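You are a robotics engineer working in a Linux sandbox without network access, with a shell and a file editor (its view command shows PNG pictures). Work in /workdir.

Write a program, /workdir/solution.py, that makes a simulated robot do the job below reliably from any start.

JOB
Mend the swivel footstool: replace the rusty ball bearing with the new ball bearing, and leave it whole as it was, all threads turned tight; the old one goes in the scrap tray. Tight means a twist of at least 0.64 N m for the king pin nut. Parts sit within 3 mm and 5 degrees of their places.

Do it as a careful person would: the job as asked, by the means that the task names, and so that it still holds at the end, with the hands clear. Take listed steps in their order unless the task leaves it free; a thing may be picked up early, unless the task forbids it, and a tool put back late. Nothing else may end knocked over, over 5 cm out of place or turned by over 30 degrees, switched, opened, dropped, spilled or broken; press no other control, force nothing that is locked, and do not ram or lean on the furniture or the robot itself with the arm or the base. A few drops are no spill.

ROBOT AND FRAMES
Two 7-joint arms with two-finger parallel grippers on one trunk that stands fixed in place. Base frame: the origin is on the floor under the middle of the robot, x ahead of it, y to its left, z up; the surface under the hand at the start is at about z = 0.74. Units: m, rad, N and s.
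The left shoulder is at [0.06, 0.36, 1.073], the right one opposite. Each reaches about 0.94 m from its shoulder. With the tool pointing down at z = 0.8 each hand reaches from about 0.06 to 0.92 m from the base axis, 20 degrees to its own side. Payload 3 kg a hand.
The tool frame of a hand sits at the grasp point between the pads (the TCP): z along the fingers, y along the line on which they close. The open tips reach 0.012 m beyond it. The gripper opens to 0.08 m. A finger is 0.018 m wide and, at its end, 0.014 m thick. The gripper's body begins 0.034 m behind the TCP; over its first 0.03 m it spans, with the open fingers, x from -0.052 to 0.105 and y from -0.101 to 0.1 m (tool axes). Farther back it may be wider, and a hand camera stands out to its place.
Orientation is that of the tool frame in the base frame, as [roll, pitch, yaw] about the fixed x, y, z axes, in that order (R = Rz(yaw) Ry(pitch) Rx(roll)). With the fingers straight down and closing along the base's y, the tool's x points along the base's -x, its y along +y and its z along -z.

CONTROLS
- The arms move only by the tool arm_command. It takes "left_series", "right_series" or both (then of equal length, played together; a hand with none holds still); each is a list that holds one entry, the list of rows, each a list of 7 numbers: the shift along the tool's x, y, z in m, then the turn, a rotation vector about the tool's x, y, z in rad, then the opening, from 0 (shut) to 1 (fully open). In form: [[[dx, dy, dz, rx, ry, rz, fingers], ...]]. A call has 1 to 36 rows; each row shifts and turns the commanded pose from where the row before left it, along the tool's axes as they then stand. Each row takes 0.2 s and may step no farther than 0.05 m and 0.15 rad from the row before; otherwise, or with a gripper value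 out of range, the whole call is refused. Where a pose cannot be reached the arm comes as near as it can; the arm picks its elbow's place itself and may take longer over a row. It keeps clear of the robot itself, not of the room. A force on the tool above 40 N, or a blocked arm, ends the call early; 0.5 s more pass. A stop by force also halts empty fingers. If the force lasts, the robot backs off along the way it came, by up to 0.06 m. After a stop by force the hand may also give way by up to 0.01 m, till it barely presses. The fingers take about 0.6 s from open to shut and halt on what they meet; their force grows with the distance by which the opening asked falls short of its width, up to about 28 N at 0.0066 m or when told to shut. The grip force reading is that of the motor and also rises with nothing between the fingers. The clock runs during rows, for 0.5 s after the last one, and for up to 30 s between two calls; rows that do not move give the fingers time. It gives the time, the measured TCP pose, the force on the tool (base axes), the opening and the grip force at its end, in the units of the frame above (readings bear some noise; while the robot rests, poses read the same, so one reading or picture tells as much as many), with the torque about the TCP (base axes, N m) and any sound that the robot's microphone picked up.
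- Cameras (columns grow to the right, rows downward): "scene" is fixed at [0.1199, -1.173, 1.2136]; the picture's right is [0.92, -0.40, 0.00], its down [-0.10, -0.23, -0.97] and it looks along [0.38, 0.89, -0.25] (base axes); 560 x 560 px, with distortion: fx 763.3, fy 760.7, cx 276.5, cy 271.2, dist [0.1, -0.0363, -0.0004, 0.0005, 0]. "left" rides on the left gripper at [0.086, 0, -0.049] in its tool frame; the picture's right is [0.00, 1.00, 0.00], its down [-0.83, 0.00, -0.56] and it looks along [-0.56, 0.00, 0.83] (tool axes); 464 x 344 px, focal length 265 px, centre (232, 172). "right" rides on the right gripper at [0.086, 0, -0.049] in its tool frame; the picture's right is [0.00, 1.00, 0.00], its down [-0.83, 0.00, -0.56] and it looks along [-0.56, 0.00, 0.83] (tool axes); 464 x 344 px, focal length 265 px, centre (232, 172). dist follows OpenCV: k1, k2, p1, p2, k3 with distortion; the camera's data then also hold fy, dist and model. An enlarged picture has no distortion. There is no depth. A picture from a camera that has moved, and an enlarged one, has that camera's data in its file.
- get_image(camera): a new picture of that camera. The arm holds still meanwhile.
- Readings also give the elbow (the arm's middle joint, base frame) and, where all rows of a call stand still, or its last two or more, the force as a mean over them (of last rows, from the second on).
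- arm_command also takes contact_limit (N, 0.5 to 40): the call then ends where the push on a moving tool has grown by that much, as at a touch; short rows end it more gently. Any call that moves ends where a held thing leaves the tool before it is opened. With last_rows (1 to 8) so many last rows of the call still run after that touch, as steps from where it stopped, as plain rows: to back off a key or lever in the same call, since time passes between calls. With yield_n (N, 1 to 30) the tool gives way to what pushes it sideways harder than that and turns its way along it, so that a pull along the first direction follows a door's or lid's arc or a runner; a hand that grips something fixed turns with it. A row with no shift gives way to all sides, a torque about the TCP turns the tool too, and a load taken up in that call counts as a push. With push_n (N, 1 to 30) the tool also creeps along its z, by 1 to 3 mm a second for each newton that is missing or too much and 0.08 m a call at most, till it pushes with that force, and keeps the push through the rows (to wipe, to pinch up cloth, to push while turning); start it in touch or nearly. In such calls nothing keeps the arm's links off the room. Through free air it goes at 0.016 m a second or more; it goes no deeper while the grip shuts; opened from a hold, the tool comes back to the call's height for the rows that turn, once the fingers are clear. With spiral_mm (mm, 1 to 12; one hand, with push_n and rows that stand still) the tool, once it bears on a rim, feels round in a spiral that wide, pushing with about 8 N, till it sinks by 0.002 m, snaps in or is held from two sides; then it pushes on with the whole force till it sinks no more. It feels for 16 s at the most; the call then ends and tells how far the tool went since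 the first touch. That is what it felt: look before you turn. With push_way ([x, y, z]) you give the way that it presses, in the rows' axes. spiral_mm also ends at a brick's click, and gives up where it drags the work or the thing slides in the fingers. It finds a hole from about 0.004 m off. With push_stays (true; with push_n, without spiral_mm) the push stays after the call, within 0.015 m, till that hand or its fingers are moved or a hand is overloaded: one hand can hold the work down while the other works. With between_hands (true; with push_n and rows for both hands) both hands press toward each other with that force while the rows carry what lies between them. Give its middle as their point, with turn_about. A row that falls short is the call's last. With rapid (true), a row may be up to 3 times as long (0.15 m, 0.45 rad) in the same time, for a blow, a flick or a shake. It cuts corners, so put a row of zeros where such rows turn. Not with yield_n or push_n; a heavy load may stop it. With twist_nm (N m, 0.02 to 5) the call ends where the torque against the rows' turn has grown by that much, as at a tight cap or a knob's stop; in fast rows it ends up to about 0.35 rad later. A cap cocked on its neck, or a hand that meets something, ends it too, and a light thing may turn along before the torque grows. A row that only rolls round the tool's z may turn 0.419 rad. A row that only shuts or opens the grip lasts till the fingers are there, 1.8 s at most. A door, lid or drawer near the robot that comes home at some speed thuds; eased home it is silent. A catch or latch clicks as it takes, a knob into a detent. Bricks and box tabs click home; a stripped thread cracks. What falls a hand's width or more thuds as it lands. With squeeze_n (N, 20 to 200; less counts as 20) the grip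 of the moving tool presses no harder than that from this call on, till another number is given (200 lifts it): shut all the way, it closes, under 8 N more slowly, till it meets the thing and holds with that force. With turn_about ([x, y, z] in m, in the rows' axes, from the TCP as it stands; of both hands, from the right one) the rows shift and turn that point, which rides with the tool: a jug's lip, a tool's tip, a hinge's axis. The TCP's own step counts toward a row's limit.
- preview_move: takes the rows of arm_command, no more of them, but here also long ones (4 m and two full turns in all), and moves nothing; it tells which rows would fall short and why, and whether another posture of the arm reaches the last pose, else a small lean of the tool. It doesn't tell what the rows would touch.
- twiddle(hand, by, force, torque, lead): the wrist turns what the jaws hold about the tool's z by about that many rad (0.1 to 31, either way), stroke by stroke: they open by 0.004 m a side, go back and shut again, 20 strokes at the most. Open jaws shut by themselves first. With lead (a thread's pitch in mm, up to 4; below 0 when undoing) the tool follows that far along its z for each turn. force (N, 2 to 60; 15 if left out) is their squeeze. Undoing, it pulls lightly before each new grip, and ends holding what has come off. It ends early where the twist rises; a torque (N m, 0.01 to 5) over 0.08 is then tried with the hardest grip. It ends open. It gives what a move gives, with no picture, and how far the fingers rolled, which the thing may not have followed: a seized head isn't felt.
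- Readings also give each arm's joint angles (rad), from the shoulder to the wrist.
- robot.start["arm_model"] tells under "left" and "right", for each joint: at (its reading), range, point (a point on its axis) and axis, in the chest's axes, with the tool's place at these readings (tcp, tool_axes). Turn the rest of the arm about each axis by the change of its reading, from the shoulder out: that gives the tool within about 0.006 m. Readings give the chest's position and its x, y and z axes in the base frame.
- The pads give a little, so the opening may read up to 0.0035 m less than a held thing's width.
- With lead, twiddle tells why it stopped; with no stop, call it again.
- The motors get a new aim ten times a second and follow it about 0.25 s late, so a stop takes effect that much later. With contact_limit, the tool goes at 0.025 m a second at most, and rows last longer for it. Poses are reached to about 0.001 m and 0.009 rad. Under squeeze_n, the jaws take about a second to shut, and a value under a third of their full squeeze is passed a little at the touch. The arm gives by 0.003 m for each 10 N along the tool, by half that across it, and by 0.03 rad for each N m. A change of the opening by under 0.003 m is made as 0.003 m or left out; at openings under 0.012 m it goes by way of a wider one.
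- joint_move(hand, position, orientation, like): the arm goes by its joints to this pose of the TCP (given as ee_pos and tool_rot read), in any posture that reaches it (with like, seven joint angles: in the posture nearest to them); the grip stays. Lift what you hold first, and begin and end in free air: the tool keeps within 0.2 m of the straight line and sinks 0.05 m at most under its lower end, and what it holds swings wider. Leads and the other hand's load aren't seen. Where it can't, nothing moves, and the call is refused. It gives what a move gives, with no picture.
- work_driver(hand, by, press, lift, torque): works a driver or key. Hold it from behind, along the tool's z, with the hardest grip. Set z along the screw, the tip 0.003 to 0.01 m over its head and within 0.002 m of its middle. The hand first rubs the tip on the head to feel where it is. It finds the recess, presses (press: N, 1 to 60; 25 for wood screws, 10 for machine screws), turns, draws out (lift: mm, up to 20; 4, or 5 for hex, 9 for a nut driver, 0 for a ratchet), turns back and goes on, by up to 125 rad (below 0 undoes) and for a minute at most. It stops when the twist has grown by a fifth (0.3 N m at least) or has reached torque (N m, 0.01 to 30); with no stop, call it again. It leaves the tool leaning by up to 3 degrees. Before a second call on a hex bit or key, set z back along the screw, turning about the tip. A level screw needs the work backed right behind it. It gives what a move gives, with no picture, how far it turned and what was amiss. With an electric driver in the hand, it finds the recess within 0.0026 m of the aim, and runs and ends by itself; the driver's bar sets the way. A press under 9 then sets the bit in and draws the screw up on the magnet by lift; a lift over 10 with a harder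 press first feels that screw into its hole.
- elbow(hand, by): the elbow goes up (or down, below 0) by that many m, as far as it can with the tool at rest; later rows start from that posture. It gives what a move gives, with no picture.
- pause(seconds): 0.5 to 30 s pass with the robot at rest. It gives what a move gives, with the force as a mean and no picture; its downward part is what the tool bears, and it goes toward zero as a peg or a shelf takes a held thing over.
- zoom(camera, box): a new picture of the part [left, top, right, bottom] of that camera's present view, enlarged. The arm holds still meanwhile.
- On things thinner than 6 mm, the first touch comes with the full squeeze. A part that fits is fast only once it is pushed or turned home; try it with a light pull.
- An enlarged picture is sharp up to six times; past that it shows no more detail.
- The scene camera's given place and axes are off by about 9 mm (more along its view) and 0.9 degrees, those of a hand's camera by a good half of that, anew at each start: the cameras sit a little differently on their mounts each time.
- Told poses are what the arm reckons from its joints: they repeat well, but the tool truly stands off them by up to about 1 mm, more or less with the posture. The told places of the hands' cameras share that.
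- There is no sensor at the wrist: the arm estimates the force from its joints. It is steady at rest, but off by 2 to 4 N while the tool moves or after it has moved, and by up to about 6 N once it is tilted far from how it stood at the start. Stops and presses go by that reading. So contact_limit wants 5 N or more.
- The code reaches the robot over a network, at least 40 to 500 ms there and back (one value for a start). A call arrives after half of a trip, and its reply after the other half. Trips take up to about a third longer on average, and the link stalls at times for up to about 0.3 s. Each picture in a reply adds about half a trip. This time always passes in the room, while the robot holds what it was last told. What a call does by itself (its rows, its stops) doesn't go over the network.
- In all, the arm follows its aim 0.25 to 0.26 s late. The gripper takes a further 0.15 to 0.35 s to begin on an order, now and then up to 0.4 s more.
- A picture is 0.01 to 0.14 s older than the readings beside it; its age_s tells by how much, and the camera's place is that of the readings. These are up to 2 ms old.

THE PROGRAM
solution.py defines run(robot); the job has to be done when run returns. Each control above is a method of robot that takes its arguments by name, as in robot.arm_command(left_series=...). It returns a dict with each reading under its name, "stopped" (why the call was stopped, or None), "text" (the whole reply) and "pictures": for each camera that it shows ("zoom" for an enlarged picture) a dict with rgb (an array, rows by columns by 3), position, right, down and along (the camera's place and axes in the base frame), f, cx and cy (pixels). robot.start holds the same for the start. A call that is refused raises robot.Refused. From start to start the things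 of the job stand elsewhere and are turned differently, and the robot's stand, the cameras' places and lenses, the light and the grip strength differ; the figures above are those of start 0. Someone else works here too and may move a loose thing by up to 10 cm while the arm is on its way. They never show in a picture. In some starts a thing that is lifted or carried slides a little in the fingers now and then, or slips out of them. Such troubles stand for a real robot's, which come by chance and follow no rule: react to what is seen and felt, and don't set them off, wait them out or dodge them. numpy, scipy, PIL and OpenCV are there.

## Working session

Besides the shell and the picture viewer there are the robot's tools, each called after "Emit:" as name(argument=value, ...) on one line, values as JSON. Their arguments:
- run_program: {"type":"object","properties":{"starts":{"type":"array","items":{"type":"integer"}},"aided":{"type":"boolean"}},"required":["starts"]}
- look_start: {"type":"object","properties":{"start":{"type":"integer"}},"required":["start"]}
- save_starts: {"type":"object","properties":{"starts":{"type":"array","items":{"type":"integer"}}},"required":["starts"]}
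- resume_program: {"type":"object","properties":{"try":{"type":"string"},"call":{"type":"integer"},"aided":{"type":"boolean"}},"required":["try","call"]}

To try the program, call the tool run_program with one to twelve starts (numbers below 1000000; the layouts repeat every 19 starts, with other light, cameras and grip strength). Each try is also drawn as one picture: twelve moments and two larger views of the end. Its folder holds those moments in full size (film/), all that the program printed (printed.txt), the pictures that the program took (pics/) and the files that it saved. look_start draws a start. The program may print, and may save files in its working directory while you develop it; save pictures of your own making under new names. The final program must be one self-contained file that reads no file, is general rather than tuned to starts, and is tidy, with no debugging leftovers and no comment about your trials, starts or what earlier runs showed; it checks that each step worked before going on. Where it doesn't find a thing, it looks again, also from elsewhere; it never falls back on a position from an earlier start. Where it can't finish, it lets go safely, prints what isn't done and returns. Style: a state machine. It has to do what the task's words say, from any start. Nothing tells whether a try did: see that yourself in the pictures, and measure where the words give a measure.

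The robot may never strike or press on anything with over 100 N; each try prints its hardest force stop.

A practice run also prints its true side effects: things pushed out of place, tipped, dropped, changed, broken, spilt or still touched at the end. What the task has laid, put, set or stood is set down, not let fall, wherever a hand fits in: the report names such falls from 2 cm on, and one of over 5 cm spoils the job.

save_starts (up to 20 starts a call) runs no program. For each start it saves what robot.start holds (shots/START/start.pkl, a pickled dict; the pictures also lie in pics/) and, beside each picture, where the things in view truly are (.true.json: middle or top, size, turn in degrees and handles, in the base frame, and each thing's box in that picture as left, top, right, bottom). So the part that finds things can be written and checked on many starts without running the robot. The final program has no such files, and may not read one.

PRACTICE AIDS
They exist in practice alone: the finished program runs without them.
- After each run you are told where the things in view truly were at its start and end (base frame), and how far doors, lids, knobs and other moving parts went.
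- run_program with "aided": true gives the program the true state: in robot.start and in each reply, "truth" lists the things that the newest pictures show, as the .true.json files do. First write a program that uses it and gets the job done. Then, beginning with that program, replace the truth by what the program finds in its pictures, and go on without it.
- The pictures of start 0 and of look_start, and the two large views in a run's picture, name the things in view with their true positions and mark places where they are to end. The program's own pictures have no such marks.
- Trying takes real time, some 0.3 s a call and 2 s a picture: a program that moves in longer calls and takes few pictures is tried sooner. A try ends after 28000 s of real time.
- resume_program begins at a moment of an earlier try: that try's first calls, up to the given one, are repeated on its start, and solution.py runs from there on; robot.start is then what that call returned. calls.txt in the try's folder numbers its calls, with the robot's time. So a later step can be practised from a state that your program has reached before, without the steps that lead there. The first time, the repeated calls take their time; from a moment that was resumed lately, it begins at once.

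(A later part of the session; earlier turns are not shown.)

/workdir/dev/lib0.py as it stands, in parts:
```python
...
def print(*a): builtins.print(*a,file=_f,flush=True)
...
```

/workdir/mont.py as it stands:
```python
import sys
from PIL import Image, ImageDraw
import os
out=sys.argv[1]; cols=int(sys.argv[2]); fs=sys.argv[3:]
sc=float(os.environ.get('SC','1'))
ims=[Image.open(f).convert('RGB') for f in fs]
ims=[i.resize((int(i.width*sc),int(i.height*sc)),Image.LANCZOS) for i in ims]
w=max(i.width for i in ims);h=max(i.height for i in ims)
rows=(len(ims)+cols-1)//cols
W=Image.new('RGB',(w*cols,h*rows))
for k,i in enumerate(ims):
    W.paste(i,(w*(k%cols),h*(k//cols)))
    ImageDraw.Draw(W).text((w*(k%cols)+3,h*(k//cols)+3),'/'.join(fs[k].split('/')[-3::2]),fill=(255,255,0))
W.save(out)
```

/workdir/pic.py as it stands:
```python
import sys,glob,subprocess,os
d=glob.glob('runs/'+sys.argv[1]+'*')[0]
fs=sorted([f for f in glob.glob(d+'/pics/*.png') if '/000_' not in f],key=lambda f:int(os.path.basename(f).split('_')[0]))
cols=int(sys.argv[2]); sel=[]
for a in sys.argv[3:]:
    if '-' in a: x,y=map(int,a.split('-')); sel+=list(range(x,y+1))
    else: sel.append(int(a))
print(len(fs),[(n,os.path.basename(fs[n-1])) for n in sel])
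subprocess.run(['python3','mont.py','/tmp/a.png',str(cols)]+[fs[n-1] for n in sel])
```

```bash
cd /workdir && cat src/p2_vision.py; ls runs | tail -20
```

```text
# ---------------------------------------------------------------- vision

def camera_pose(picture):
    axes = np.stack([picture["right"], picture["down"], picture["along"]], 1)
    left, _, right = np.linalg.svd(axes)
    matrix = np.eye(4)
    matrix[:3, :3] = left @ right
    matrix[:3, 3] = picture["position"]
    return matrix


class Camera:
    """A hand camera: its told place on the hand and the correction found for it."""

    def __init__(self, picture, hand):
        self.on_hand = inverse(hand) @ camera_pose(picture)
        self.mount = self.expected_mount = np.zeros(6)
        self.mount_spread = np.array([0.004, 0.004] + [0.008] * 4)
        self.calibrated = False
        self.table_tints = []
        self.focal = picture["f"]
        self.centre = np.array([picture["cx"], picture["cy"]])
        self.size = np.array(picture["rgb"].shape[1::-1])

    def place(self):
        """Where it truly sits on the hand."""
        return self.on_hand @ from_twist(self.mount)

    def zoom_box(self, hand, points):
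        """The part of the view that shows these points, or None for all of it."""
        local = transform(inverse(hand @ self.place()), points)
        pixels = self.centre + self.focal * local[:, :2] / np.maximum(local[:, 2:], 0.01)
        low, high = np.clip([pixels.min(0), pixels.max(0)], 0, self.size)
        share = max(((high - low) / self.size).max(), 1 / 6)
        if share > 0.85:
            return None
        extent = np.ceil(self.size * share)
        corner = np.clip(np.round((low + high - extent) / 2), 0, self.size - extent)
        return [int(value) for value in (*corner, *(corner + extent))]


class View:
    """One picture of a hand camera."""

    def __init__(self, picture, camera, hand, opening):
        self.image = np.asarray(picture["rgb"], np.float32)
        self.camera, self.hand, self.told = camera, hand, hand @ camera.on_hand
        self.focal = picture["f"]
        self.centre = np.array([picture["cx"], picture["cy"]])
        self.open_sight = np.ones(self.image.shape[:2], np.uint8)
        self.open_sight[[0, -1]] = self.open_sight[:, [0, -1]] = 0
        for side in (-1, 1):
            for section in FINGER_SECTIONS:
                corners = [(x, side * (opening / 2 + y), z) for y, z in section for x in (-0.011, 0.011)]
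                pixels = self.project(transform(self.hand, corners))
                cv2.fillConvexPoly(self.open_sight, cv2.convexHull(pixels.astype(np.int32)), 0)

    def pose(self, mount=None):
        return self.told @ from_twist(self.camera.mount if mount is None else mount)

    def project(self, points, mount=None):
        local = transform(inverse(self.pose(mount)), points)
        return self.centre + self.focal * local[..., :2] / np.maximum(local[..., 2:], 1e-3)

    def at_height(self, point, height):
        """Where the line of sight through the point is at this height."""
        eye = self.pose()[:3, 3]
        return eye + (point - eye) * (height - eye[2]) / (point[2] - eye[2])

    def pixel_size(self, point):
        return np.linalg.norm(point - self.pose()[:3, 3], axis=-1) / self.focal

    def faces(self, outline, place):
        """How squarely the camera looks at a thing's top face: 1 from straight above it, 0 edge on."""
        ray = self.pose()[:3, 3] - transform(place, outline.points.mean(0))
        return ray @ place[:3, 2] / np.linalg.norm(ray)

    def in_sight(self, pixels):
        height, width = self.open_sight.shape
        column = np.clip(pixels[..., 0], 0, width - 1).astype(int)
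        row = np.clip(pixels[..., 1], 0, height - 1).astype(int)
        return self.open_sight[row, column] > 0

    def sample(self, pixels, image=None):
        """The colours at an array of pixels of any shape."""
        flat = np.clip(pixels.reshape(len(pixels), -1, 2) - 0.5, -5, 5000).astype(np.float32)
        colours = cv2.remap(self.image if image is None else image, flat[..., 0], flat[..., 1],
                            cv2.INTER_LINEAR, borderMode=cv2.BORDER_REPLICATE)
        return colours.reshape(*pixels.shape[:-1], 3)

    def smoothed(self, point, cell):
        return cv2.GaussianBlur(self.image, (0, 0), max(0.5, 0.45 * cell / self.pixel_size(point)))

    def facing(self, outline, place):
        """The points and tangents of an outline that are not hidden by its own walls."""
        eye = transform(inverse(place), self.pose()[:3, 3])
        rays = eye - outline.points
        shown = (rays * outline.walls).sum(1) >= 0.1 * np.linalg.norm(rays, axis=1) * outline.walls.any(1)
        return outline.points[shown], outline.tangents[shown]


def edge_field(image):
    """Edge direction (as a doubled angle) weighted by a strength that saturates at 1."""
    image = cv2.GaussianBlur(image, (0, 0), 0.7)
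    gx = cv2.Sobel(image, cv2.CV_32F, 1, 0, scale=1 / 8)
    gy = cv2.Sobel(image, cv2.CV_32F, 0, 1, scale=1 / 8)
    xx, yy, xy = (cv2.transform(term, np.full((1, 3), 1 / 3)) for term in (gx * gx, gy * gy, gx * gy))
    strength = np.sqrt(xx + yy) + 1e-3
    return np.dstack([xx - yy, 2 * xy]) / (strength * (strength + 4.0))[..., None]


def match(view, outline, guesses, reach, cell):
    """Slides the outline sideways round each guess; gives (score, pose), best first."""
    eye, middle = view.pose()[:3, 3], transform(guesses[0], outline.points.mean(0))
    depth, steps = eye[2] - middle[2], int(reach / cell)
    drawings = []
    for guess in guesses:
        points, tangents = view.facing(outline, guess)
        rays = transform(guess, [points, points + 1e-4 * tangents]) - eye
        if rays[..., 2].max() < -0.012:
            here, ahead = rays[..., :2] * depth / -rays[..., 2:]
            doubled = 2 * np.arctan2(*(ahead - here).T[::-1])
            drawings.append((np.round(here / cell).astype(int), doubled, guess, -rays[..., 2].mean() / depth))
    if not drawings:
        return []
    every = np.vstack([drawing[0] for drawing in drawings])
    low, high = every.min(0) - steps - 2, every.max(0) + steps + 3
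    x, y = np.meshgrid(*(eye[axis] + np.arange(low[axis], high[axis]) * cell for axis in (0, 1)))
    pixels = view.project(np.dstack([x, y, np.full_like(x, middle[2])]))
    field = edge_field(view.sample(pixels, view.smoothed(middle, cell))) * view.in_sight(pixels)[..., None]
    found = []
    for cells, doubled, guess, scale in drawings:
        corner, (width, height) = cells.min(0), np.ptp(cells, axis=0) + 1
        template = np.zeros((height, width, 2), np.float32)
        np.add.at(template, tuple((cells - corner).T[::-1]), -np.stack([np.cos(doubled), np.sin(doubled)], 1))
        left, top = corner - steps - low
        window = field[top:top + height + 2 * steps, left:left + width + 2 * steps]
        scores = cv2.matchTemplate(window, template, cv2.TM_CCORR) / len(cells)
        for _ in range(1 if steps < 30 else 2):
            _, score, _, peak = cv2.minMaxLoc(scores)
            slid = guess.copy()
            slid[:2, 3] += np.subtract(peak, steps) * cell * scale
            found.append((score, slid))
            cv2.circle(scores, peak, 8, -1.0, -1)
    return sorted(found, key=lambda item: -item[0])


Edges = namedtuple("Edges", "view points pixels normals noise quality")


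def find_edges(view, outline, place, reach):
    """The edge nearest to each point of the outline, sought across it as far as reach."""
    points, tangents = view.facing(outline, place)
    pixels = view.project(transform(place, points))
    seen = view.in_sight(pixels)
    points, tangents, pixels = points[seen], tangents[seen], pixels[seen]
    if len(points) < 8:
        return Edges(view, points, pixels, pixels, np.ones(len(points)), 0.0)
    along = view.project(transform(place, points + 1e-4 * tangents)) - pixels
    along /= np.linalg.norm(along, axis=1, keepdims=True)
    normals = along[:, ::-1] * [1, -1]
    size = view.pixel_size(transform(place, points))
    reach = max(2.0, reach / np.median(size))
    offsets = np.arange(-reach - 3, reach + 3.01, 0.5)
    strip = view.sample(pixels[:, None, None] + offsets[:, None, None] * normals[:, None, None]
                        + np.array([-2.0, 0.0, 2.0])[:, None] * along[:, None, None])
    slope = np.linalg.norm(gaussian_filter1d(strip.mean(2), 1.6, axis=1, order=1), axis=2) * 2 / math.sqrt(3)
    peaks = (slope >= np.roll(slope, 1, 1)) & (slope >= np.roll(slope, -1, 1)) & (np.abs(offsets) <= reach)
    worth = peaks * slope / (slope + 10.0) * np.exp(-0.5 * (offsets / (0.7 * reach)) ** 2)
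    index, best = np.arange(len(points)), np.clip(worth.argmax(1), 1, len(offsets) - 2)
    before, peak, after = (slope[index, best + step] for step in (-1, 0, 1))
    shift = offsets[best] + 0.25 * (before - after) / np.minimum(before - 2 * peak + after, -1e-6)
    sideways = np.linalg.norm(strip[index, best, 2] - strip[index, best, 0], axis=1) / 4 / math.sqrt(3)
    good = peaks[index, best] & (peak > 1.5) & (sideways < 0.5 * peak)
    close = np.abs(shift) < np.maximum(0.8, outline.slack / size)
    quality = (good * close * np.minimum(peak / 4, 1)).sum() / max(len(points), 0.5 * len(seen))
    return Edges(view, points[good], (pixels + shift[:, None] * normals)[good], normals[good],
                 np.hypot(0.3, 0.3 * outline.slack / size[good]), quality)


def solve(edge_sets, place, expected, spread, softness=1.0, camera=None):
    """The pose that lays the outline on its edges; with a camera, also that camera's mount."""
    state = to_twist(inverse(expected) @ place)
    prior, spread = np.zeros(6), np.asarray(spread, float)
    if camera:
        state, prior = np.r_[state, camera.mount], np.r_[prior, camera.expected_mount]
        spread = np.r_[spread, camera.mount_spread]

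    def misfit(values):
        trial, mount = expected @ from_twist(values[:6]), values[6:] if camera else None
        return np.concatenate([
            ((e.view.project(transform(trial, e.points), mount) - e.pixels) * e.normals).sum(1) / e.noise
            for e in edge_sets])

    for _ in range(4):
        errors = misfit(state)
        slopes = np.stack([(misfit(state + step) - errors) / 1e-6 for step in np.eye(len(state)) * 1e-6], 1)
        weighted = slopes.T * 0.25 / (1 + (errors / (1.5 * softness)) ** 2)
        state = state - np.linalg.solve(weighted @ slopes + np.diag(spread ** -2.0),
                                        weighted @ errors + (state - prior) * spread ** -2.0)
    if camera:
        camera.mount = state[6:]
    return expected @ from_twist(state[:6])


Sighting = namedtuple("Sighting", "place quality edges")


def refine(view, outline, place, cell, spread):
    """Fits the outline closely, from a pose that is right to about a cell.

    Seen edge on, an outline would fit any straight edge; such a fit counts for nothing.
    """
    expected = place
    for reach, softness in ((2.5, 4.0), (1.5, 2.0), (1.0, 1.0), (0.6, 1.0)):
        place = solve([find_edges(view, outline, place, reach * cell)], place, expected, spread, softness)
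    edges = find_edges(view, outline, place, 0.6 * cell)
    return Sighting(place, edges.quality if view.faces(outline, place) > 0.3 else 0.0, edges)


def locate(view, outline, guesses, reach, cell, spread, tries=4):
    """The best close fit of the outline round the guesses."""
    fits = [refine(view, outline, place, cell, spread)
            for _, place in match(view, outline, guesses, reach, cell)[:tries]]
    return max(fits, key=lambda fit: fit.quality, default=Sighting(guesses[0], 0.0, None))


034_start2
034_start20
034_start27
034_start29
035_start2
035_start20
035_start27
035_start29
036_start40
036_start43
036_start46
036_start48
036_start50
036_start51
036_start53
036_start54
036_start55
036_start56
036_start57
036_start58
```

```bash
cd /workdir && awk '$1>990' runs/036_start54/log.txt | cut -c1-260 | head -120
```

```text
 993.5 p93 other way spanner 0.70 against 0.86
 993.5 p93 sight left spanner (356.6 266.3 747.4|-123.7° t0.4) q0.86 off [0.1 0.4 1. ] TRUE(406 343 745 -123.0° tilt 1)
1001.1 p93 lowered False -0.3 tips 1.1
1003.0 p93 closed on spanner 0.017 44.7 (-82.0 -2.2 -6.5|179.7° t0.4) [ 0.2  0.9 -0.7]
1006.0 p93 STATE tighten_nut call 421 real 1760 rss 115
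1008.0 p94 grip spanner (-82.2 -2.5 -4.4|179.8° t1.7) q0.99 slide [-0.1 -0.2  0. ] 1.4° w 0.017 TRUE(406 343 927 -123.0° tilt 1)
1008.0 p94 strokes [(-24, -26), (36, -50)] failed 0
1012.3 p95 sight left nut (633.2 317.3 884.7|10.2° t0.3) q0.90 off [-0.6 -0.4  1. ] TRUE(633 318 880 70.0° tilt 0)
1012.3 p95 strokes [(-24, -26), (36, -50)] failed 0
1016.5 p96 grip spanner (-85.6 -2.9 -8.4|179.6° t1.1) q0.92 slide [-3.7 -0.6 -0. ] -2.8° w 0.017 TRUE(732 371 895 -155.0° tilt 2)
1029.1 p96 weave 11.0 [ 1.2  0.5 -2.3]
1031.2 p96 jaw in 1.1 [ 3.3  2.6 -3.2]
1031.2 p97 grip spanner (-85.8 -2.5 -8.0|179.4° t0.8) q0.96 slide [-0.2  0.   0. ] 0.3° w 0.017 TRUE(717 358 879 -155.0° tilt 0)
1031.2 p97 jaw offset [ 0.64  0.87 -0.53] turn -0.0
1039.8 p97 steady True (583.0 255.8 889.9|49.8° t38.0) (582.1 255.7 891.2|49.7° t38.0) 0.6148219493759971
1042.8 p97 press [-6.9 -9.9 26.5] [-2.98 -3.78 34.  ] (583.4 256.0 887.4|49.8° t38.6) (584.1 257.2 871.0|49.8° t38.0)
1044.4 p97 press [-2.8 -4.3 32. ] [-2.98 -3.78 34.  ] (583.3 255.8 887.1|49.8° t39.3) (582.6 255.3 866.5|49.8° t38.0)
1045.6 p97 press [-3.  -4.8 33.6] [-2.98 -3.78 34.  ] (583.3 255.8 887.0|49.8° t39.3) (582.5 255.2 865.4|49.8° t38.0)
1050.7 p97 left STOP stopped in row 2 (left hand): the held thing left the tool; the commanded pose is now the measured one (716.8 341.5 892.7|14.2° t0.6) [ 0.5 -0.3 -1.4]
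1050.7 p97 SETBACK the spanner slipped out of the fingers 
1050.7 p97 STATE recover call 449 real 1865 rss 115
1064.9 p98 candidate spanner (650.5 271.3 750.4|-137.2° t0.7) q0.34
1064.9 p98 candidate spanner (623.5 306.5 742.7|-47.0° t0.3) q0.29
1064.9 p98 candidate spanner (506.7 199.4 742.3|-130.6° t0.3) q0.25
1064.9 p98 candidate spanner (655.8 300.2 895.3|-142.0° t35.5) q0.43
1064.9 p99 other way spanner 0.53 against 0.74
1064.9 p99 sight left spanner (656.4 301.9 895.7|-140.3° t46.9) q0.74 off [0.6 1.7 0.4] TRUE(702 337 825 -144.0° tilt 49)
1064.9 p99 STATE tidy call 458 real 1921 rss 128
1064.9 p99 drag spanner (656.4 301.9 895.7|-140.3° t46.9) left (690.0 320.9 868.6|26.4° t0.0) [80.  0. -0.]
1100.3 p99 pressed (690.4 320.8 864.2|26.2° t0.3) [ 1.   0.1 -1.1]
1106.7 p99 SHORT left (770.4 320.8 864.2|26.2° t0.3) (771.5 321.8 811.4|26.2° t0.3) [-0.117, 0.848, 0.209, 1.497, -0.209, 0.815, 0.625]
1106.7 p99 SETBACK the left arm fell short of its way 
1106.7 p99 STATE recover call 463 real 1952 rss 128
1110.2 p99 STATE tidy call 465 real 1956 rss 128
1110.2 p99 drag spanner (656.4 301.9 895.7|-140.3° t46.9) left (690.0 320.9 868.6|26.4° t0.0) [80.  0. -0.]
1121.8 p99 pressed (690.4 321.6 879.1|26.7° t0.2) [ 1.4 -1.5  0.3]
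1128.2 p99 SHORT left (770.4 321.6 879.1|26.7° t0.2) (768.4 321.4 814.6|26.5° t0.1) [-0.106, 0.833, 0.197, 1.513, -0.201, 0.813, 0.628]
1128.2 p99 SETBACK the left arm fell short of its way 
1128.2 p99 STATE recover call 471 real 1976 rss 128
1131.7 p99 STATE tidy call 473 real 1979 rss 128
1131.7 p99 drag spanner (656.4 301.9 895.7|-140.3° t46.9) left (690.0 320.9 868.6|26.4° t0.0) [80.  0. -0.]
1141.6 p99 pressed (690.1 321.0 887.2|26.6° t0.1) [0.  0.3 1.6]
1147.9 p99 SHORT left (770.1 321.0 887.2|26.6° t0.1) (767.9 320.4 814.9|26.2° t0.1) [-0.079, 0.827, 0.164, 1.515, -0.168, 0.815, 0.606]
1147.9 p99 SETBACK the left arm fell short of its way 
1147.9 p99 STATE recover call 478 real 1998 rss 128
1151.6 p99 STATE tidy call 480 real 2001 rss 128
1151.6 p99 drag spanner (656.4 301.9 895.7|-140.3° t46.9) left (690.0 320.9 868.6|26.4° t0.0) [80.  0. -0.]
1162.8 p99 pressed (690.4 321.3 887.1|26.3° t0.3) [ 0.3 -0.4  2.2]
1169.1 p99 SHORT left (770.4 321.3 887.1|26.3° t0.3) (770.2 321.4 810.5|26.2° t0.3) [-0.054, 0.841, 0.134, 1.496, -0.134, 0.819, 0.585]
1169.1 p99 SETBACK the left arm fell short of its way 
1169.1 p99 STATE recover call 486 real 2021 rss 128
1172.5 p99 STATE tidy call 488 real 2024 rss 128
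1172.5 p99 drag spanner (656.4 301.9 895.7|-140.3° t46.9) left (690.0 320.9 868.6|26.4° t0.0) [80.  0. -0.]
1182.2 p99 pressed (690.4 321.5 887.2|26.7° t0.0) [-0.4 -0.4 -0.8]
1183.5 p99 dragged (691.8 320.7 886.8|26.8° t0.6) [-0.8 -0.1  2.4]
1186.8 p99 STATE recover call 494 real 2043 rss 128
1189.4 p100 candidate spanner (698.5 262.6 741.6|-127.2° t1.4) q0.72
1189.4 p101 other way spanner 0.62 against 0.86
1189.4 p101 sight left spanner (695.8 260.8 752.6|-127.0° t2.8) q0.86 off [-2.7 -1.8 11. ] TRUE(746 335 759 -127.0° tilt 8)
1189.4 p101 STATE tidy call 497 real 2050 rss 128
1189.4 p101 drag spanner (695.8 260.8 752.6|-127.0° t0.0) left (756.3 335.1 765.2|177.9° t0.0) [80.  0. -0.]
1201.1 p101 left STOP stopped in row 3 (left hand): the force on the tool passed its limit at 40 N (the readings are from after the stop); the commanded pose is now the mea (756.3 335.1 827.6|177.9° t0.8) [ 2.  -1.2  2. ]
1201.1 p101 SETBACK the left arm was stopped: stopped in row 3 (left hand): the force on the tool passed its limit at 40 N (the readings are from after the stop); the commanded pose is now the measured one 
1201.1 p101 STATE recover call 500 real 2060 rss 128
1205.3 p101 STATE tidy call 502 real 2066 rss 128
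1205.3 p101 drag spanner (695.8 260.8 752.6|-127.0° t0.0) left (756.3 335.1 765.2|177.9° t0.0) [80.  0. -0.]
1208.6 p101 left STOP stopped in row 3 (left hand): the force on the tool passed its limit at 40 N (the readings are from after the stop); the commanded pose is now the mea (756.9 336.0 827.6|178.0° t0.5) [ 1.  -0.5  2.8]
1208.6 p101 SETBACK the left arm was stopped: stopped in row 3 (left hand): the force on the tool passed its limit at 40 N (the readings are from after the stop); the commanded pose is now the measured one 
1208.6 p101 STATE recover call 504 real 2071 rss 128
1212.9 p101 STATE tidy call 506 real 2077 rss 128
1212.9 p101 drag spanner (695.8 260.8 752.6|-127.0° t0.0) left (756.3 335.1 765.2|177.9° t0.0) [80.  0. -0.]
1216.3 p101 left STOP stopped in row 3 (left hand): the force on the tool passed its limit at 40 N (the readings are from after the stop); the commanded pose is now the mea (756.8 336.3 827.8|178.0° t0.3) [-0.7 -0.2  4.5]
1216.3 p101 SETBACK the left arm was stopped: stopped in row 3 (left hand): the force on the tool passed its limit at 40 N (the readings are from after the stop); the commanded pose is now the measured one 
1216.3 p101 STATE recover call 508 real 2082 rss 128
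1220.4 p101 STATE tidy call 510 real 2090 rss 128
1220.4 p101 drag spanner (695.8 260.8 752.6|-127.0° t0.0) left (756.3 335.1 765.2|177.9° t0.0) [80.  0. -0.]
1223.8 p101 left STOP stopped in row 4 (left hand): the force on the tool passed its limit at 44 N (the readings are from after the stop); the commanded pose is now the mea (758.5 335.8 827.4|177.8° t0.6) [-0.1  0.3  4.9]
1223.8 p101 SETBACK the left arm was stopped: stopped in row 4 (left hand): the force on the tool passed its limit at 44 N (the readings are from after the stop); the commanded pose is now the measured one 
1223.8 p101 STATE recover call 512 real 2094 rss 128
1228.0 p101 STATE tidy call 514 real 2101 rss 128
1228.0 p101 drag spanner (695.8 260.8 752.6|-127.0° t0.0) left (756.3 335.1 765.2|177.9° t0.0) [80.  0. -0.]
1231.3 p101 left STOP stopped in row 3 (left hand): the force on the tool passed its limit at 40 N (the readings are from after the stop); the commanded pose is now the mea (756.9 335.8 827.7|177.9° t0.6) [ 0.3 -0.7  5.7]
1231.3 p101 SETBACK the left arm was stopped: stopped in row 3 (left hand): the force on the tool passed its limit at 40 N (the readings are from after the stop); the commanded pose is now the measured one 
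1231.3 p101 STATE recover call 516 real 2105 rss 128
1235.7 p101 STATE tidy call 518 real 2114 rss 128
1235.7 p101 drag spanner (695.8 260.8 752.6|-127.0° t0.0) left (756.3 335.1 765.2|177.9° t0.0) [80.  0. -0.]
1239.0 p101 left STOP stopped in row 3 (left hand): the force on the tool passed its limit at 40 N (the readings are from after the stop); the commanded pose is now the mea (756.7 335.3 827.9|177.8° t0.4) [-1.2 -1.3  3.2]
1239.0 p101 SETBACK the left arm was stopped: stopped in row 3 (left hand): the force on the tool passed its limit at 40 N (the readings are from after the stop); the commanded pose is now the measured one 
1239.0 p101 STATE recover call 520 real 2117 rss 128
1242.6 p101 STATE tidy call 522 real 2123 rss 128
1242.6 p101 drag spanner (695.8 260.8 752.6|-127.0° t0.0) left (756.3 335.1 765.2|177.9° t0.0) [80.  0. -0.]
1246.1 p101 left STOP stopped in row 3 (left hand): the force on the tool passed its limit at 40 N (the readings are from after the stop); the commanded pose is now the mea (757.6 334.7 827.9|178.2° t0.5) [0.2 0.8 3.6]
1246.1 p101 SETBACK the left arm was stopped: stopped in row 3 (left hand): the force on the tool passed its limit at 40 N (the readings are from after the stop); the commanded pose is now the measured one 
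1246.1 p101 STATE recover call 524 real 2128 rss 128
1250.4 p101 STATE tidy call 526 real 2134 rss 128
1250.4 p101 drag spanner (695.8 260.8 752.6|-127.0° t0.0) left (756.3 335.1 765.2|177.9° t0.0) [80.  0. -0.]
1253.5 p101 left STOP stopped in row 3 (left hand): the force on the tool passed its limit at 40 N (the readings are from after the stop); the commanded pose is now the mea (756.9 335.1 827.8|178.1° t0.5) [ 0.4 -1.3  3.3]
1253.5 p101 SETBACK the left arm was stopped: stopped in row 3 (left hand): the force on the tool passed its limit at 40 N (the readings are from after the stop); the commanded pose is now the measured one 
1253.5 p101 STATE recover call 528 real 2138 rss 128
1257.9 p101 STATE tidy call 530 real 2145 rss 128
1257.9 p101 drag spanner (695.8 260.8 752.6|-127.0° t0.0) left (756.3 335.1 765.2|177.9° t0.0) [80.  0. -0.]
1260.9 p101 left STOP stopped in row 3 (left hand): the force on the tool passed its limit at 40 N (the readings are from after the stop); the commanded pose is now the mea (757.3 335.0 828.1|177.9° t0.3) [0.2 0.8 3.8]
1260.9 p101 SETBACK the left arm was stopped: stopped in row 3 (left hand): the force on the tool passed its limit at 40 N (the readings are from after the stop); the commanded pose is now the measured one 
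1260.9 p101 STATE recover call 532 real 2148 rss 128
1265.2 p101 STATE tidy call 534 real 2155 rss 128
1265.2 p101 drag spanner (695.8 260.8 752.6|-127.0° t0.0) left (756.3 335.1 765.2|177.9° t0.0) [80.  0. -0.]
1268.6 p101 left STOP stopped in row 3 (left hand): the force on the tool passed its limit at 40 N (the readings are from after the stop); the commanded pose is now the mea (756.6 335.0 827.8|177.9° t0.5) [ 1.7 -1.   2.5]
1268.6 p101 SETBACK the left arm was stopped: stopped in row 3 (left hand): the force on the tool passed its limit at 40 N (the readings are from after the stop); the commanded pose is now the measured one 
1268.6 p101 STATE recover call 536 real 2159 rss 128
1273.0 p101 STATE tidy call 538 real 2165 rss 128
1273.0 p101 drag spanner (695.8 260.8 752.6|-127.0° t0.0) left (756.3 335.1 765.2|177.9° t0.0) [80.  0. -0.]
1276.3 p101 left STOP stopped in row 3 (left hand): the force on the tool passed its limit at 40 N (the readings are from after the stop); the commanded pose is now the mea (756.8 334.9 827.8|177.9° t0.4) [ 0.4 -0.8  3.2]
1276.3 p101 SETBACK the left arm was stopped: stopped in row 3 (left hand): the force on the tool passed its limit at 40 N (the readings are from after the stop); the commanded pose is now the measured one 
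1276.3 p101 STATE recover call 540 real 2169 rss 128
1280.8 p101 STATE tidy call 542 real 2176 rss 128
1280.8 p101 drag spanner (695.8 260.8 752.6|-127.0° t0.0) left (756.3 335.1 765.2|177.9° t0.0) [80.  0. -0.]
1284.1 p101 left STOP stopped in row 3 (left hand): the force on the tool passed its limit at 40 N (the readings are from after the stop); the commanded pose is now the mea (757.8 335.9 827.9|178.1° t0.2) [1.1 0.1 3. ]
1284.1 p101 SETBACK the left arm was stopped: stopped in row 3 (left hand): the force on the tool passed its limit at 40 N (the readings are from after the stop); the commanded pose is now the measured one 
1284.1 p101 STATE recover call 544 real 2181 rss 128
1288.4 p101 STATE tidy call 546 real 2190 rss 128
```

```bash
cd /workdir && python3 pic.py 036_start54 2 97 98 100 101; ls runs/036_start54 | head -30; ls runs/036_start54/film
```

```text
103 [(97, '475_zoom.png'), (98, '479_zoom.png'), (100, '507_left.png'), (101, '508_zoom.png')]
calls.txt
film
film.png
log.txt
meta.pkl
pics
printed.txt
solution.py
start.pkl
state_106.pkl
state_116.pkl
state_159.pkl
state_184.pkl
state_193.pkl
state_209.pkl
state_227.pkl
state_245.pkl
state_253.pkl
state_285.pkl
state_310.pkl
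state_333.pkl
state_35.pkl
state_355.pkl
state_379.pkl
state_382.pkl
state_394.pkl
state_4.pkl
state_403.pkl
state_410.pkl
state_421.pkl
00_0s.png
01_38s.png
02_78s.png
03_103s.png
04_149s.png
05_215s.png
06_301s.png
07_584s.png
08_801s.png
09_1011s.png
10_1182s.png
11_1314s.png
```

View /tmp/a.png

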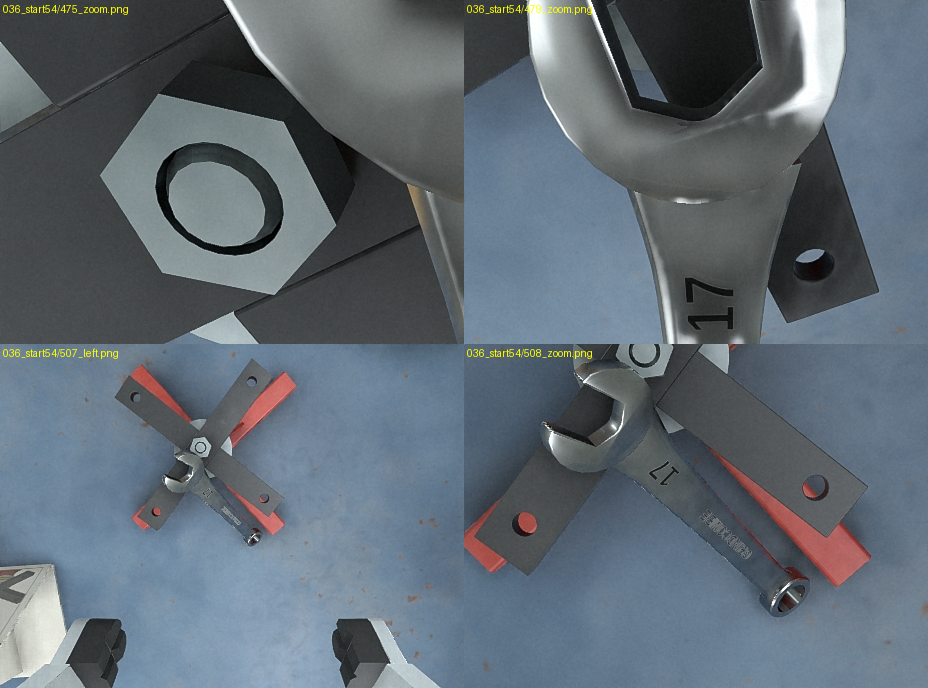

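```bash
cd /workdir && python3 pic.py 036_start54 2 102 103; python3 - <<'E'
from PIL import Image
a=Image.open('/tmp/a.png'); b=Image.open('/workdir/runs/036_start54/film/11_1314s.png').convert('RGB'); c=Image.open('/workdir/runs/036_start54/film/10_1182s.png').convert('RGB')
print(b.size)
W=max(a.width,b.width+c.width); im=Image.new('RGB',(W,a.height+b.height)); im.paste(a,(0,0)); im.paste(c,(0,a.height)); im.paste(b,(c.width,a.height)); im.save('/tmp/a.png')
E
cat runs/036_start54/printed.txt | tail -5
```

```text
103 [(102, '548_left.png'), (103, '549_zoom.png')]
(640, 400)
Trying again, since the left arm was stopped: stopped in row 3 (left hand): the force on the tool passed its limit at 40 N (the readings are from after the stop); the commanded pose is now the measured one.
Trying again, since the left arm was stopped: stopped in row 3 (left hand): the force on the tool passed its limit at 40 N (the readings are from after the stop); the commanded pose is now the measured one.
Trying again, since the left arm was stopped: stopped in row 3 (left hand): the force on the tool passed its limit at 40 N (the readings are from after the stop); the commanded pose is now the measured one.
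Leaving a step undone, since it does not come right.
Not done: the nut is not tightened; the spanner is not back in its place; the seat is not back on.
```

View /tmp/a.png

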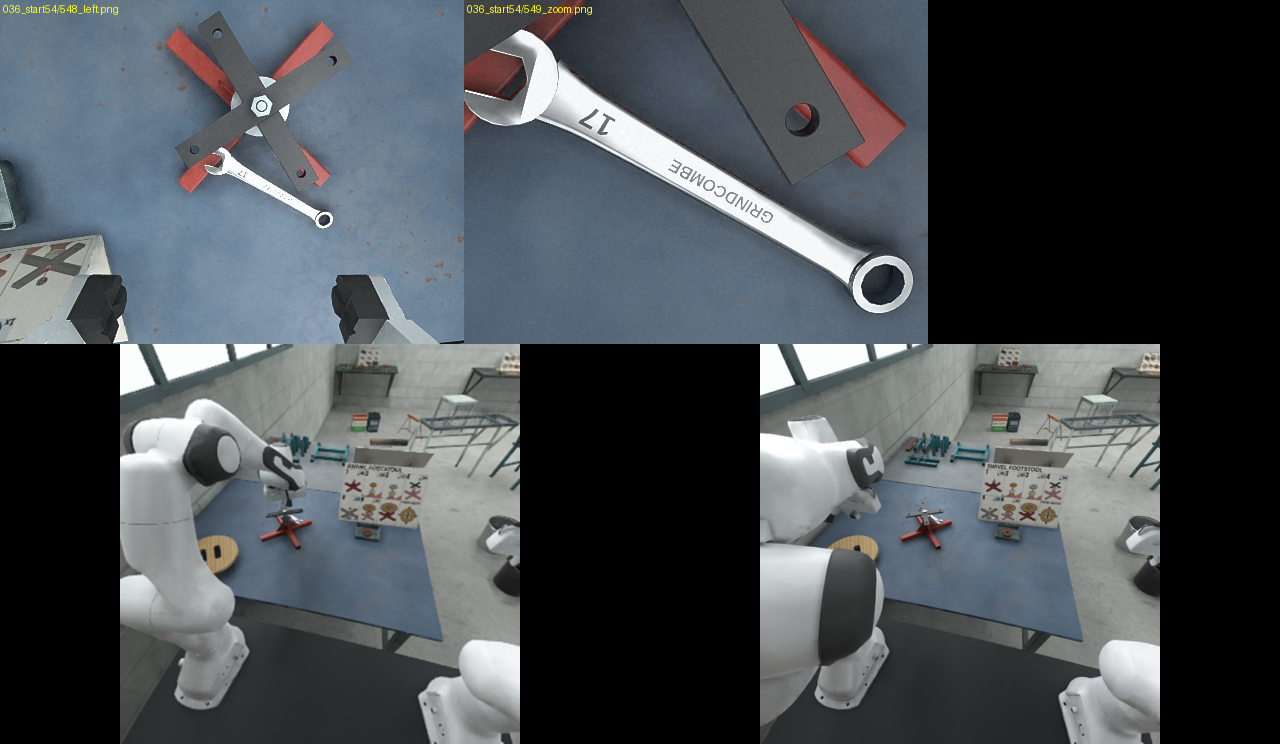

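```bash
cd /workdir && awk '$1>780 && $1<900' runs/036_start51/log.txt | cut -c1-230 | head -70
```

```text
 783.6 p84 lowered False -0.6 tips 0.9
 785.8 p84 closed on new bearing 0.0489 41.8 (-0.4 0.0 -4.0|-0.3° t0.4) [-0.4  0.3  2.8]
 793.5 p85 grip new bearing (-0.0 -0.0 -2.6|-0.3° t0.4) q1.00 slide [ 0.4 -0.1  1.4] 0.0° w 0.0489 TRUE(584 256 941 26.0° tilt 0)
 793.5 p86 sight left king pin (583.8 256.2 885.2|3.1° t0.0) q0.88 off [-0.3  0.3  0. ] TRUE(583 257 812 -38.0° tilt 0)
 802.8 p86 inserted True [ 0.1 -0.8  0.1] [-1.6  0.6  2.9]
 807.1 p87 sight left new bearing (583.9 255.6 858.6|-11.5° t0.2) q0.86 off [-0.   0.2  0.4] TRUE(584 256 853 26.0° tilt 0)
 807.1 p87 tint new bearing 0.32 -0.92
 807.1 p87 STATE stack_pin call 403 real 1463 rss 178
 812.2 p88 sight left ring (759.5 441.0 750.4|6.7° t0.1) q0.85 off [0.1 0.7 1.4] TRUE(759 441 744 -23.0° tilt 0)
 812.2 p88 tint ring 0.11 -0.12
 817.0 p88 lowered False 0.1 tips 1.4
 818.6 p88 closed on ring 0.0554 42.1 (-0.2 0.9 -4.7|0.0° t0.3) [-0.8  0.3  3. ]
 825.8 p89 grip ring (-0.3 0.0 -3.0|0.0° t0.2) q1.00 slide [-0.1 -0.9  1.7] -0.1° w 0.0554 TRUE(582 256 941 -41.0° tilt 0)
 825.8 p90 sight left king pin (583.5 255.8 885.2|-3.0° t0.0) q0.96 off [-0.2 -0.4  0. ] TRUE(583 257 812 -38.0° tilt 0)
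 837.9 p90 inserted True [-0.4 -0.2  0.3] [-0.9  0.9  3.4]
 842.0 p91 sight left ring (583.0 255.4 868.6|-11.2° t0.1) q0.88 off [-0.2 -0.2  0.2] TRUE(583 256 862 -41.0° tilt 0)
 842.0 p91 tint ring 0.10 -0.13
 842.0 p91 STATE stack_pin call 427 real 1513 rss 178
 847.3 p92 sight left cross (340.2 170.5 749.5|-78.9° t0.2) q0.95 off [ 0.2 -0.2  1.5] TRUE(340 171 744 -79.0° tilt 0)
 852.2 p92 lowered False 1.0 tips 2.6
 854.1 p92 left STOP stopped in row 3 (left hand): the force on the tool passed its limit at 40 N (the readings are from after the stop); the commanded pose is now the mea (340.6 170.3 754.6|-124.1° t0.0) [ 1.5 -0.4  1.6]
 854.1 p92 closed on cross 0.0512 41.8 (0.1 0.1 -6.6|45.1° t0.1) [ 1.5 -0.4  1.6]
 854.7 p92 left STOP stopped in row 1 (left hand): the force on the tool passed its limit at 40 N (the readings are from after the stop); the commanded pose is now the mea (340.3 170.6 754.5|-124.1° t0.1) [-3.1 -0.1  2.1]
 856.0 p92 left STOP stopped in row 1 (left hand): the force on the tool passed its limit at 40 N (the readings are from after the stop); the commanded pose is now the mea (340.6 170.4 754.6|-124.1° t0.0) [-5.3  1.9  3.6]
 858.2 p92 left STOP stopped in row 1 (left hand): the force on the tool passed its limit at 40 N (the readings are from after the stop); the commanded pose is now the mea (341.0 170.0 754.5|-124.1° t0.0) [ 0.1 -0.3  1.9]
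 859.5 p92 left STOP stopped in row 1 (left hand): the force on the tool passed its limit at 40 N (the readings are from after the stop); the commanded pose is now the mea (341.4 169.8 757.6|-124.2° t0.0) [ 2.7 -1.5  2.4]
 861.2 p92 left STOP stopped in row 1 (left hand): the force on the tool passed its limit at 40 N (the readings are from after the stop); the commanded pose is now the mea (340.8 170.3 754.7|-124.2° t0.1) [-0.4  0.8 -2.5]
 861.2 p92 SETBACK the left arm was stopped: stopped in row 1 (left hand): the force on the tool passed its limit at 40 N (the readings are from after the stop); the commanded pose is now the measured one 
 861.2 p92 STATE recover call 438 real 1538 rss 178
 861.2 p92 STATE tidy call 438 real 1538 rss 178
 861.2 p92 STATE stack_pin call 438 real 1538 rss 178
 868.3 p93 grip cross (0.8 0.1 -5.6|44.7° t0.3) q0.76 slide [ 0.6 -0.   1. ] -0.1° w 0.051 TRUE(583 256 941 -40.0° tilt 0)
 868.3 p94 sight left king pin (583.4 255.4 885.2|-3.0° t0.0) q0.92 off [-0.1 -0.3  0. ] TRUE(583 257 812 -38.0° tilt 0)
 875.2 p94 inserted True [ 0.5 -0.2 -0.1] [-1.2  0.8 -0.7]
 880.1 p95 sight left cross (583.8 256.1 876.2|-39.8° t0.1) q0.92 off [-0.1  0.9  0.1] TRUE(584 257 871 -40.0° tilt 0)
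 880.1 p95 STATE stack_pin call 450 real 1566 rss 178
 880.1 p95 STATE start_nut call 450 real 1566 rss 178
 884.6 p96 sight left nut (595.1 574.0 748.4|-68.5° t0.2) q0.94 off [-0.2 -0.5  0.2] TRUE(594 575 744 -68.0° tilt 0)
 889.4 p96 lowered False 0.6 tips 2.1
 891.2 p96 closed on nut 0.0162 42.0 (-0.5 -0.2 -6.0|-29.9° t0.1) [-1.1  0.5  3. ]
```

```bash
cd /workdir && grep -E "set down|STATE|SETBACK|STUCK" runs/036_start50/log.txt | cut -c1-200; grep -E "sight|candidate" runs/036_start50/log.txt | tail -12 | cut -c1-200
```

```text
   0.0 p0 STATE survey call 4 real 4 rss 91
  36.0 p16 STATE study_spanner call 36 real 62 rss 106
  58.3 p22 STATE study_seat call 48 real 83 rss 112
  83.2 p29 STATE lift_seat call 65 real 112 rss 114
 107.7 p31 set down seat True 0.3 (444.6 590.0 786.0|-149.0° t0.0)
 111.7 p32 STATE study_nut call 82 real 169 rss 114
 147.1 p41 STATE loosen_nut call 106 real 229 rss 115
 162.1 p43 STATE loosen_nut call 115 real 255 rss 115
 227.8 p48 STATE unscrew_nut call 160 real 439 rss 115
 244.3 p49 set down spanner False 0.2 (421.1 407.0 746.4|115.4° t0.0)
 305.4 p52 STATE unscrew_nut call 183 real 555 rss 115
 382.9 p54 STATE unscrew_nut call 193 real 719 rss 115
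 466.9 p56 set down nut False 3.3 (430.0 200.0 748.2|-53.4° t0.0)
 470.7 p57 STATE strip_pin call 211 real 961 rss 115
 498.2 p59 set down cross True 2.1 (459.6 49.9 748.0|-172.8° t0.0)
 502.4 p60 STATE strip_pin call 232 real 1007 rss 115
 529.9 p62 set down ring False 1.4 (489.7 -114.4 749.0|-47.9° t0.0)
 533.9 p63 STATE strip_pin call 252 real 1048 rss 115
 550.2 p64 STATE scrap_bearing call 260 real 1065 rss 115
 550.2 p64 STUCK there is no free place for the rusty bearing
 550.2 p64 STATE stack_pin call 260 real 1065 rss 115
 559.3 p65 set down rusty bearing False 1.2 (699.6 125.0 749.0|-19.9° t0.0)
 597.1 p70 STATE stack_pin call 292 real 1125 rss 115
 634.8 p74 STATE stack_pin call 317 real 1173 rss 115
 664.7 p78 STATE stack_pin call 336 real 1221 rss 115
 664.7 p78 STATE start_nut call 336 real 1221 rss 115
 710.7 p81 STATE start_nut call 360 real 1320 rss 115
 714.6 p81 STATE run_nut_down call 363 real 1325 rss 115
 789.1 p83 STATE run_nut_down call 375 real 1457 rss 115
 859.5 p85 STATE tighten_nut call 384 real 1588 rss 115
 875.1 p87 STATE tighten_nut call 394 real 1606 rss 115
 938.7 p93 STATE return_spanner call 437 real 1753 rss 115
 949.3 p94 set down spanner False 0.6 (566.5 -57.8 746.4|-106.0° t0.0)
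 953.8 p95 STATE return_spanner call 447 real 1773 rss 115
 953.8 p95 STATE fit_seat call 447 real 1773 rss 115
 998.2 p100 STATE swivel_seat call 477 real 1836 rss 115
1004.4 p101 STATE swivel_seat call 482 real 1852 rss 115
1004.4 p101 STATE finish call 482 real 1852 rss 115
 789.1 p84 sight left nut (682.6 346.4 887.7|-3.5° t0.1) q0.95 off [-0.  -0.2 -0. ] TRUE(682 346 883 -124.0° tilt 0)
 859.5 p85 sight left nut (682.5 346.3 884.0|12.7° t0.1) q0.96 off [-0.1 -0.1 -0.8] TRUE(682 346 880 132.0° tilt 0)
 861.0 p86 sight left cross (682.6 346.9 876.0|-129.6° t0.4) q0.90 off [0.1 0.6 0.4] TRUE(683 346 871 -130.0° tilt 0)
 864.9 p87 sight left spanner (420.2 407.4 748.2|117.0° t0.0) q0.99 off [-0.  -0.3  1.8] TRUE(463 326 745 117.0° tilt 1)
 881.3 p89 sight left nut (682.5 346.1 884.6|12.6° t0.2) q0.85 off [ 0.  -0.2  0.6] TRUE(682 346 880 132.0° tilt 0)
 938.7 p93 sight left nut (682.4 346.1 884.2|-1.3° t0.1) q0.78 off [-1.1 -0.8 -0.4] TRUE(682 346 880 118.0° tilt 0)
 953.8 p95 sight left spanner (566.0 -58.8 747.0|-104.9° t0.2) q0.99 off [-0.1 -0.6  0.6] TRUE(588 30 745 -105.0° tilt 1)
 959.2 p96 sight left nut (682.7 346.4 883.9|-1.3° t0.1) q0.94 off [ 0.3  0.3 -0.8] TRUE(682 346 880 118.0° tilt 0)
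 961.9 p97 sight left base (679.2 346.1 768.7|-92.0° t0.4) q0.57 off [-3.5 -0.3 -1.3] TRUE(682 346 812 -92.0° tilt 0)
 963.4 p98 sight left cross (682.7 346.7 876.2|-130.5° t0.4) q0.90 off [0.  0.4 0.5] TRUE(683 346 871 -131.0° tilt 0)
 968.2 p99 sight left seat (445.3 590.3 787.1|-148.4° t0.2) q1.00 off [-0.3 -0.3  1.1] TRUE(446 590 763 -149.0° tilt 0)
1004.4 p101 sight left seat (682.7 346.5 910.3|-92.7° t0.2) q0.97 off [ 0.6 -0.3  0.1] TRUE(682 346 886 -93.0° tilt 0)
```

```bash
cd /workdir && grep -E "set down|SETBACK|ELBOW" runs/036_start51/log.txt | cut -c1-200; sed -n 428,442p runs/036_start51/calls.txt | cut -c1-250; awk '$1>440 && $1<520' runs/036_start51/log.txt | cut -c1-200 | head -30
```

```text
 112.8 p31 set down seat True 0.2 (339.6 559.3 786.0|35.6° t0.0)
 177.1 p43 SETBACK the spanner slipped out of the fingers 
 344.5 p57 ELBOW right -0.230 (357.5 -447.9 1059.2|-0.2° t0.2) [0.604, -1.072, -0.773, 2.735, -0.672, 1.377, 0.321]
 345.6 p57 ELBOW right -0.228 (360.4 -449.8 1060.1|-0.2° t0.4) [0.609, -1.056, -0.775, 2.724, -0.675, 1.375, 0.319]
 354.2 p58 set down spanner False 1.5 (501.3 463.0 746.4|-167.8° t0.0)
 583.4 p65 set down nut False 4.0 (595.1 574.9 748.2|-8.1° t0.0)
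 614.9 p68 set down cross True 1.7 (339.7 170.5 748.0|-78.9° t0.0)
 647.7 p71 set down ring True 1.4 (759.6 440.0 749.0|6.3° t0.0)
 679.3 p74 set down rusty bearing False 1.3 (460.2 35.1 749.0|-38.9° t0.0)
 688.1 p75 ELBOW left 0.177 (359.4 448.7 1060.5|-0.2° t0.1) [0.419, -0.935, -0.635, 2.747, -0.525, 1.264, 0.175]
 718.7 p78 set down rusty bearing False 0.1 (657.8 -246.6 753.0|-8.2° t0.0)
 747.0 p80 SETBACK the fingers missed the new bearing 
 755.3 p81 SETBACK the new bearing is not where it was 
 861.2 p92 SETBACK the left arm was stopped: stopped in row 1 (left hand): the force on the tool passed its limit at 40 N (the readings are from after the stop); the commanded pose is now the measured
1186.3 p113 set down spanner False 0.2 (535.9 50.5 746.4|19.7° t0.0)
1226.4 p116 set down spanner False 0.3 (502.2 -216.5 746.4|-81.0° t0.0)
428 846.1 s arm_command
429 847.3 s arm_command
430 847.5 s zoom
431 849.0 s arm_command
432 852.2 s arm_command
433 854.1 s arm_command
434 854.7 s arm_command
435 856.0 s arm_command
436 858.2 s arm_command
437 859.5 s arm_command
438 861.2 s arm_command
439 864.6 s arm_command
440 867.2 s arm_command
441 868.3 s arm_command
442 868.4 s get_image
 492.4 p62 twiddle -16.0 (583.2 256.3 893.2|125.3° t0.4) 0.0267 0.1 None -15.184 6
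 500.8 p63 sight left nut (584.1 255.8 889.9|35.3° t0.2) q0.95 off [-0.1 -0.1  1.5] TRUE(583 257 885 -85.0° tilt 0)
 500.8 p63 STATE unscrew_nut call 255 real 1020 rss 119
 500.8 p64 sight left nut (584.1 255.9 890.0|35.3° t0.2) q0.97 off [-0.   0.1  0.1] TRUE(583 257 885 -85.0° tilt 0)
 507.1 p64 lowered False 0.3 tips 140.2
```

```bash
cd /workdir && python3 pic.py 036_start51 2 94 95; python3 - <<'E'
from PIL import Image
import glob
a=Image.open('/tmp/a.png'); fs=sorted(glob.glob('/workdir/runs/036_start51/film/*')); print(fs)
b=Image.open(fs[8]).convert('RGB'); c=Image.open(fs[9]).convert('RGB')
W=max(a.width,b.width+c.width); im=Image.new('RGB',(W,a.height+b.height)); im.paste(a,(0,0)); im.paste(b,(0,a.height)); im.paste(c,(c.width,a.height)); im.save('/tmp/a.png')
E
```

```text
125 [(94, '479_zoom.png'), (95, '491_left.png')]
['/workdir/runs/036_start51/film/00_0s.png', '/workdir/runs/036_start51/film/01_35s.png', '/workdir/runs/036_start51/film/02_72s.png', '/workdir/runs/036_start51/film/03_108s.png', '/workdir/runs/036_start51/film/04_154s.png', '/workdir/runs/036_start51/film/05_220s.png', '/workdir/runs/036_start51/film/06_305s.png', '/workdir/runs/036_start51/film/07_571s.png', '/workdir/runs/036_start51/film/08_784s.png', '/workdir/runs/036_start51/film/09_916s.png', '/workdir/runs/036_start51/film/10_1112s.png', '/workdir/runs/036_start51/film/11_1288s.png']
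```

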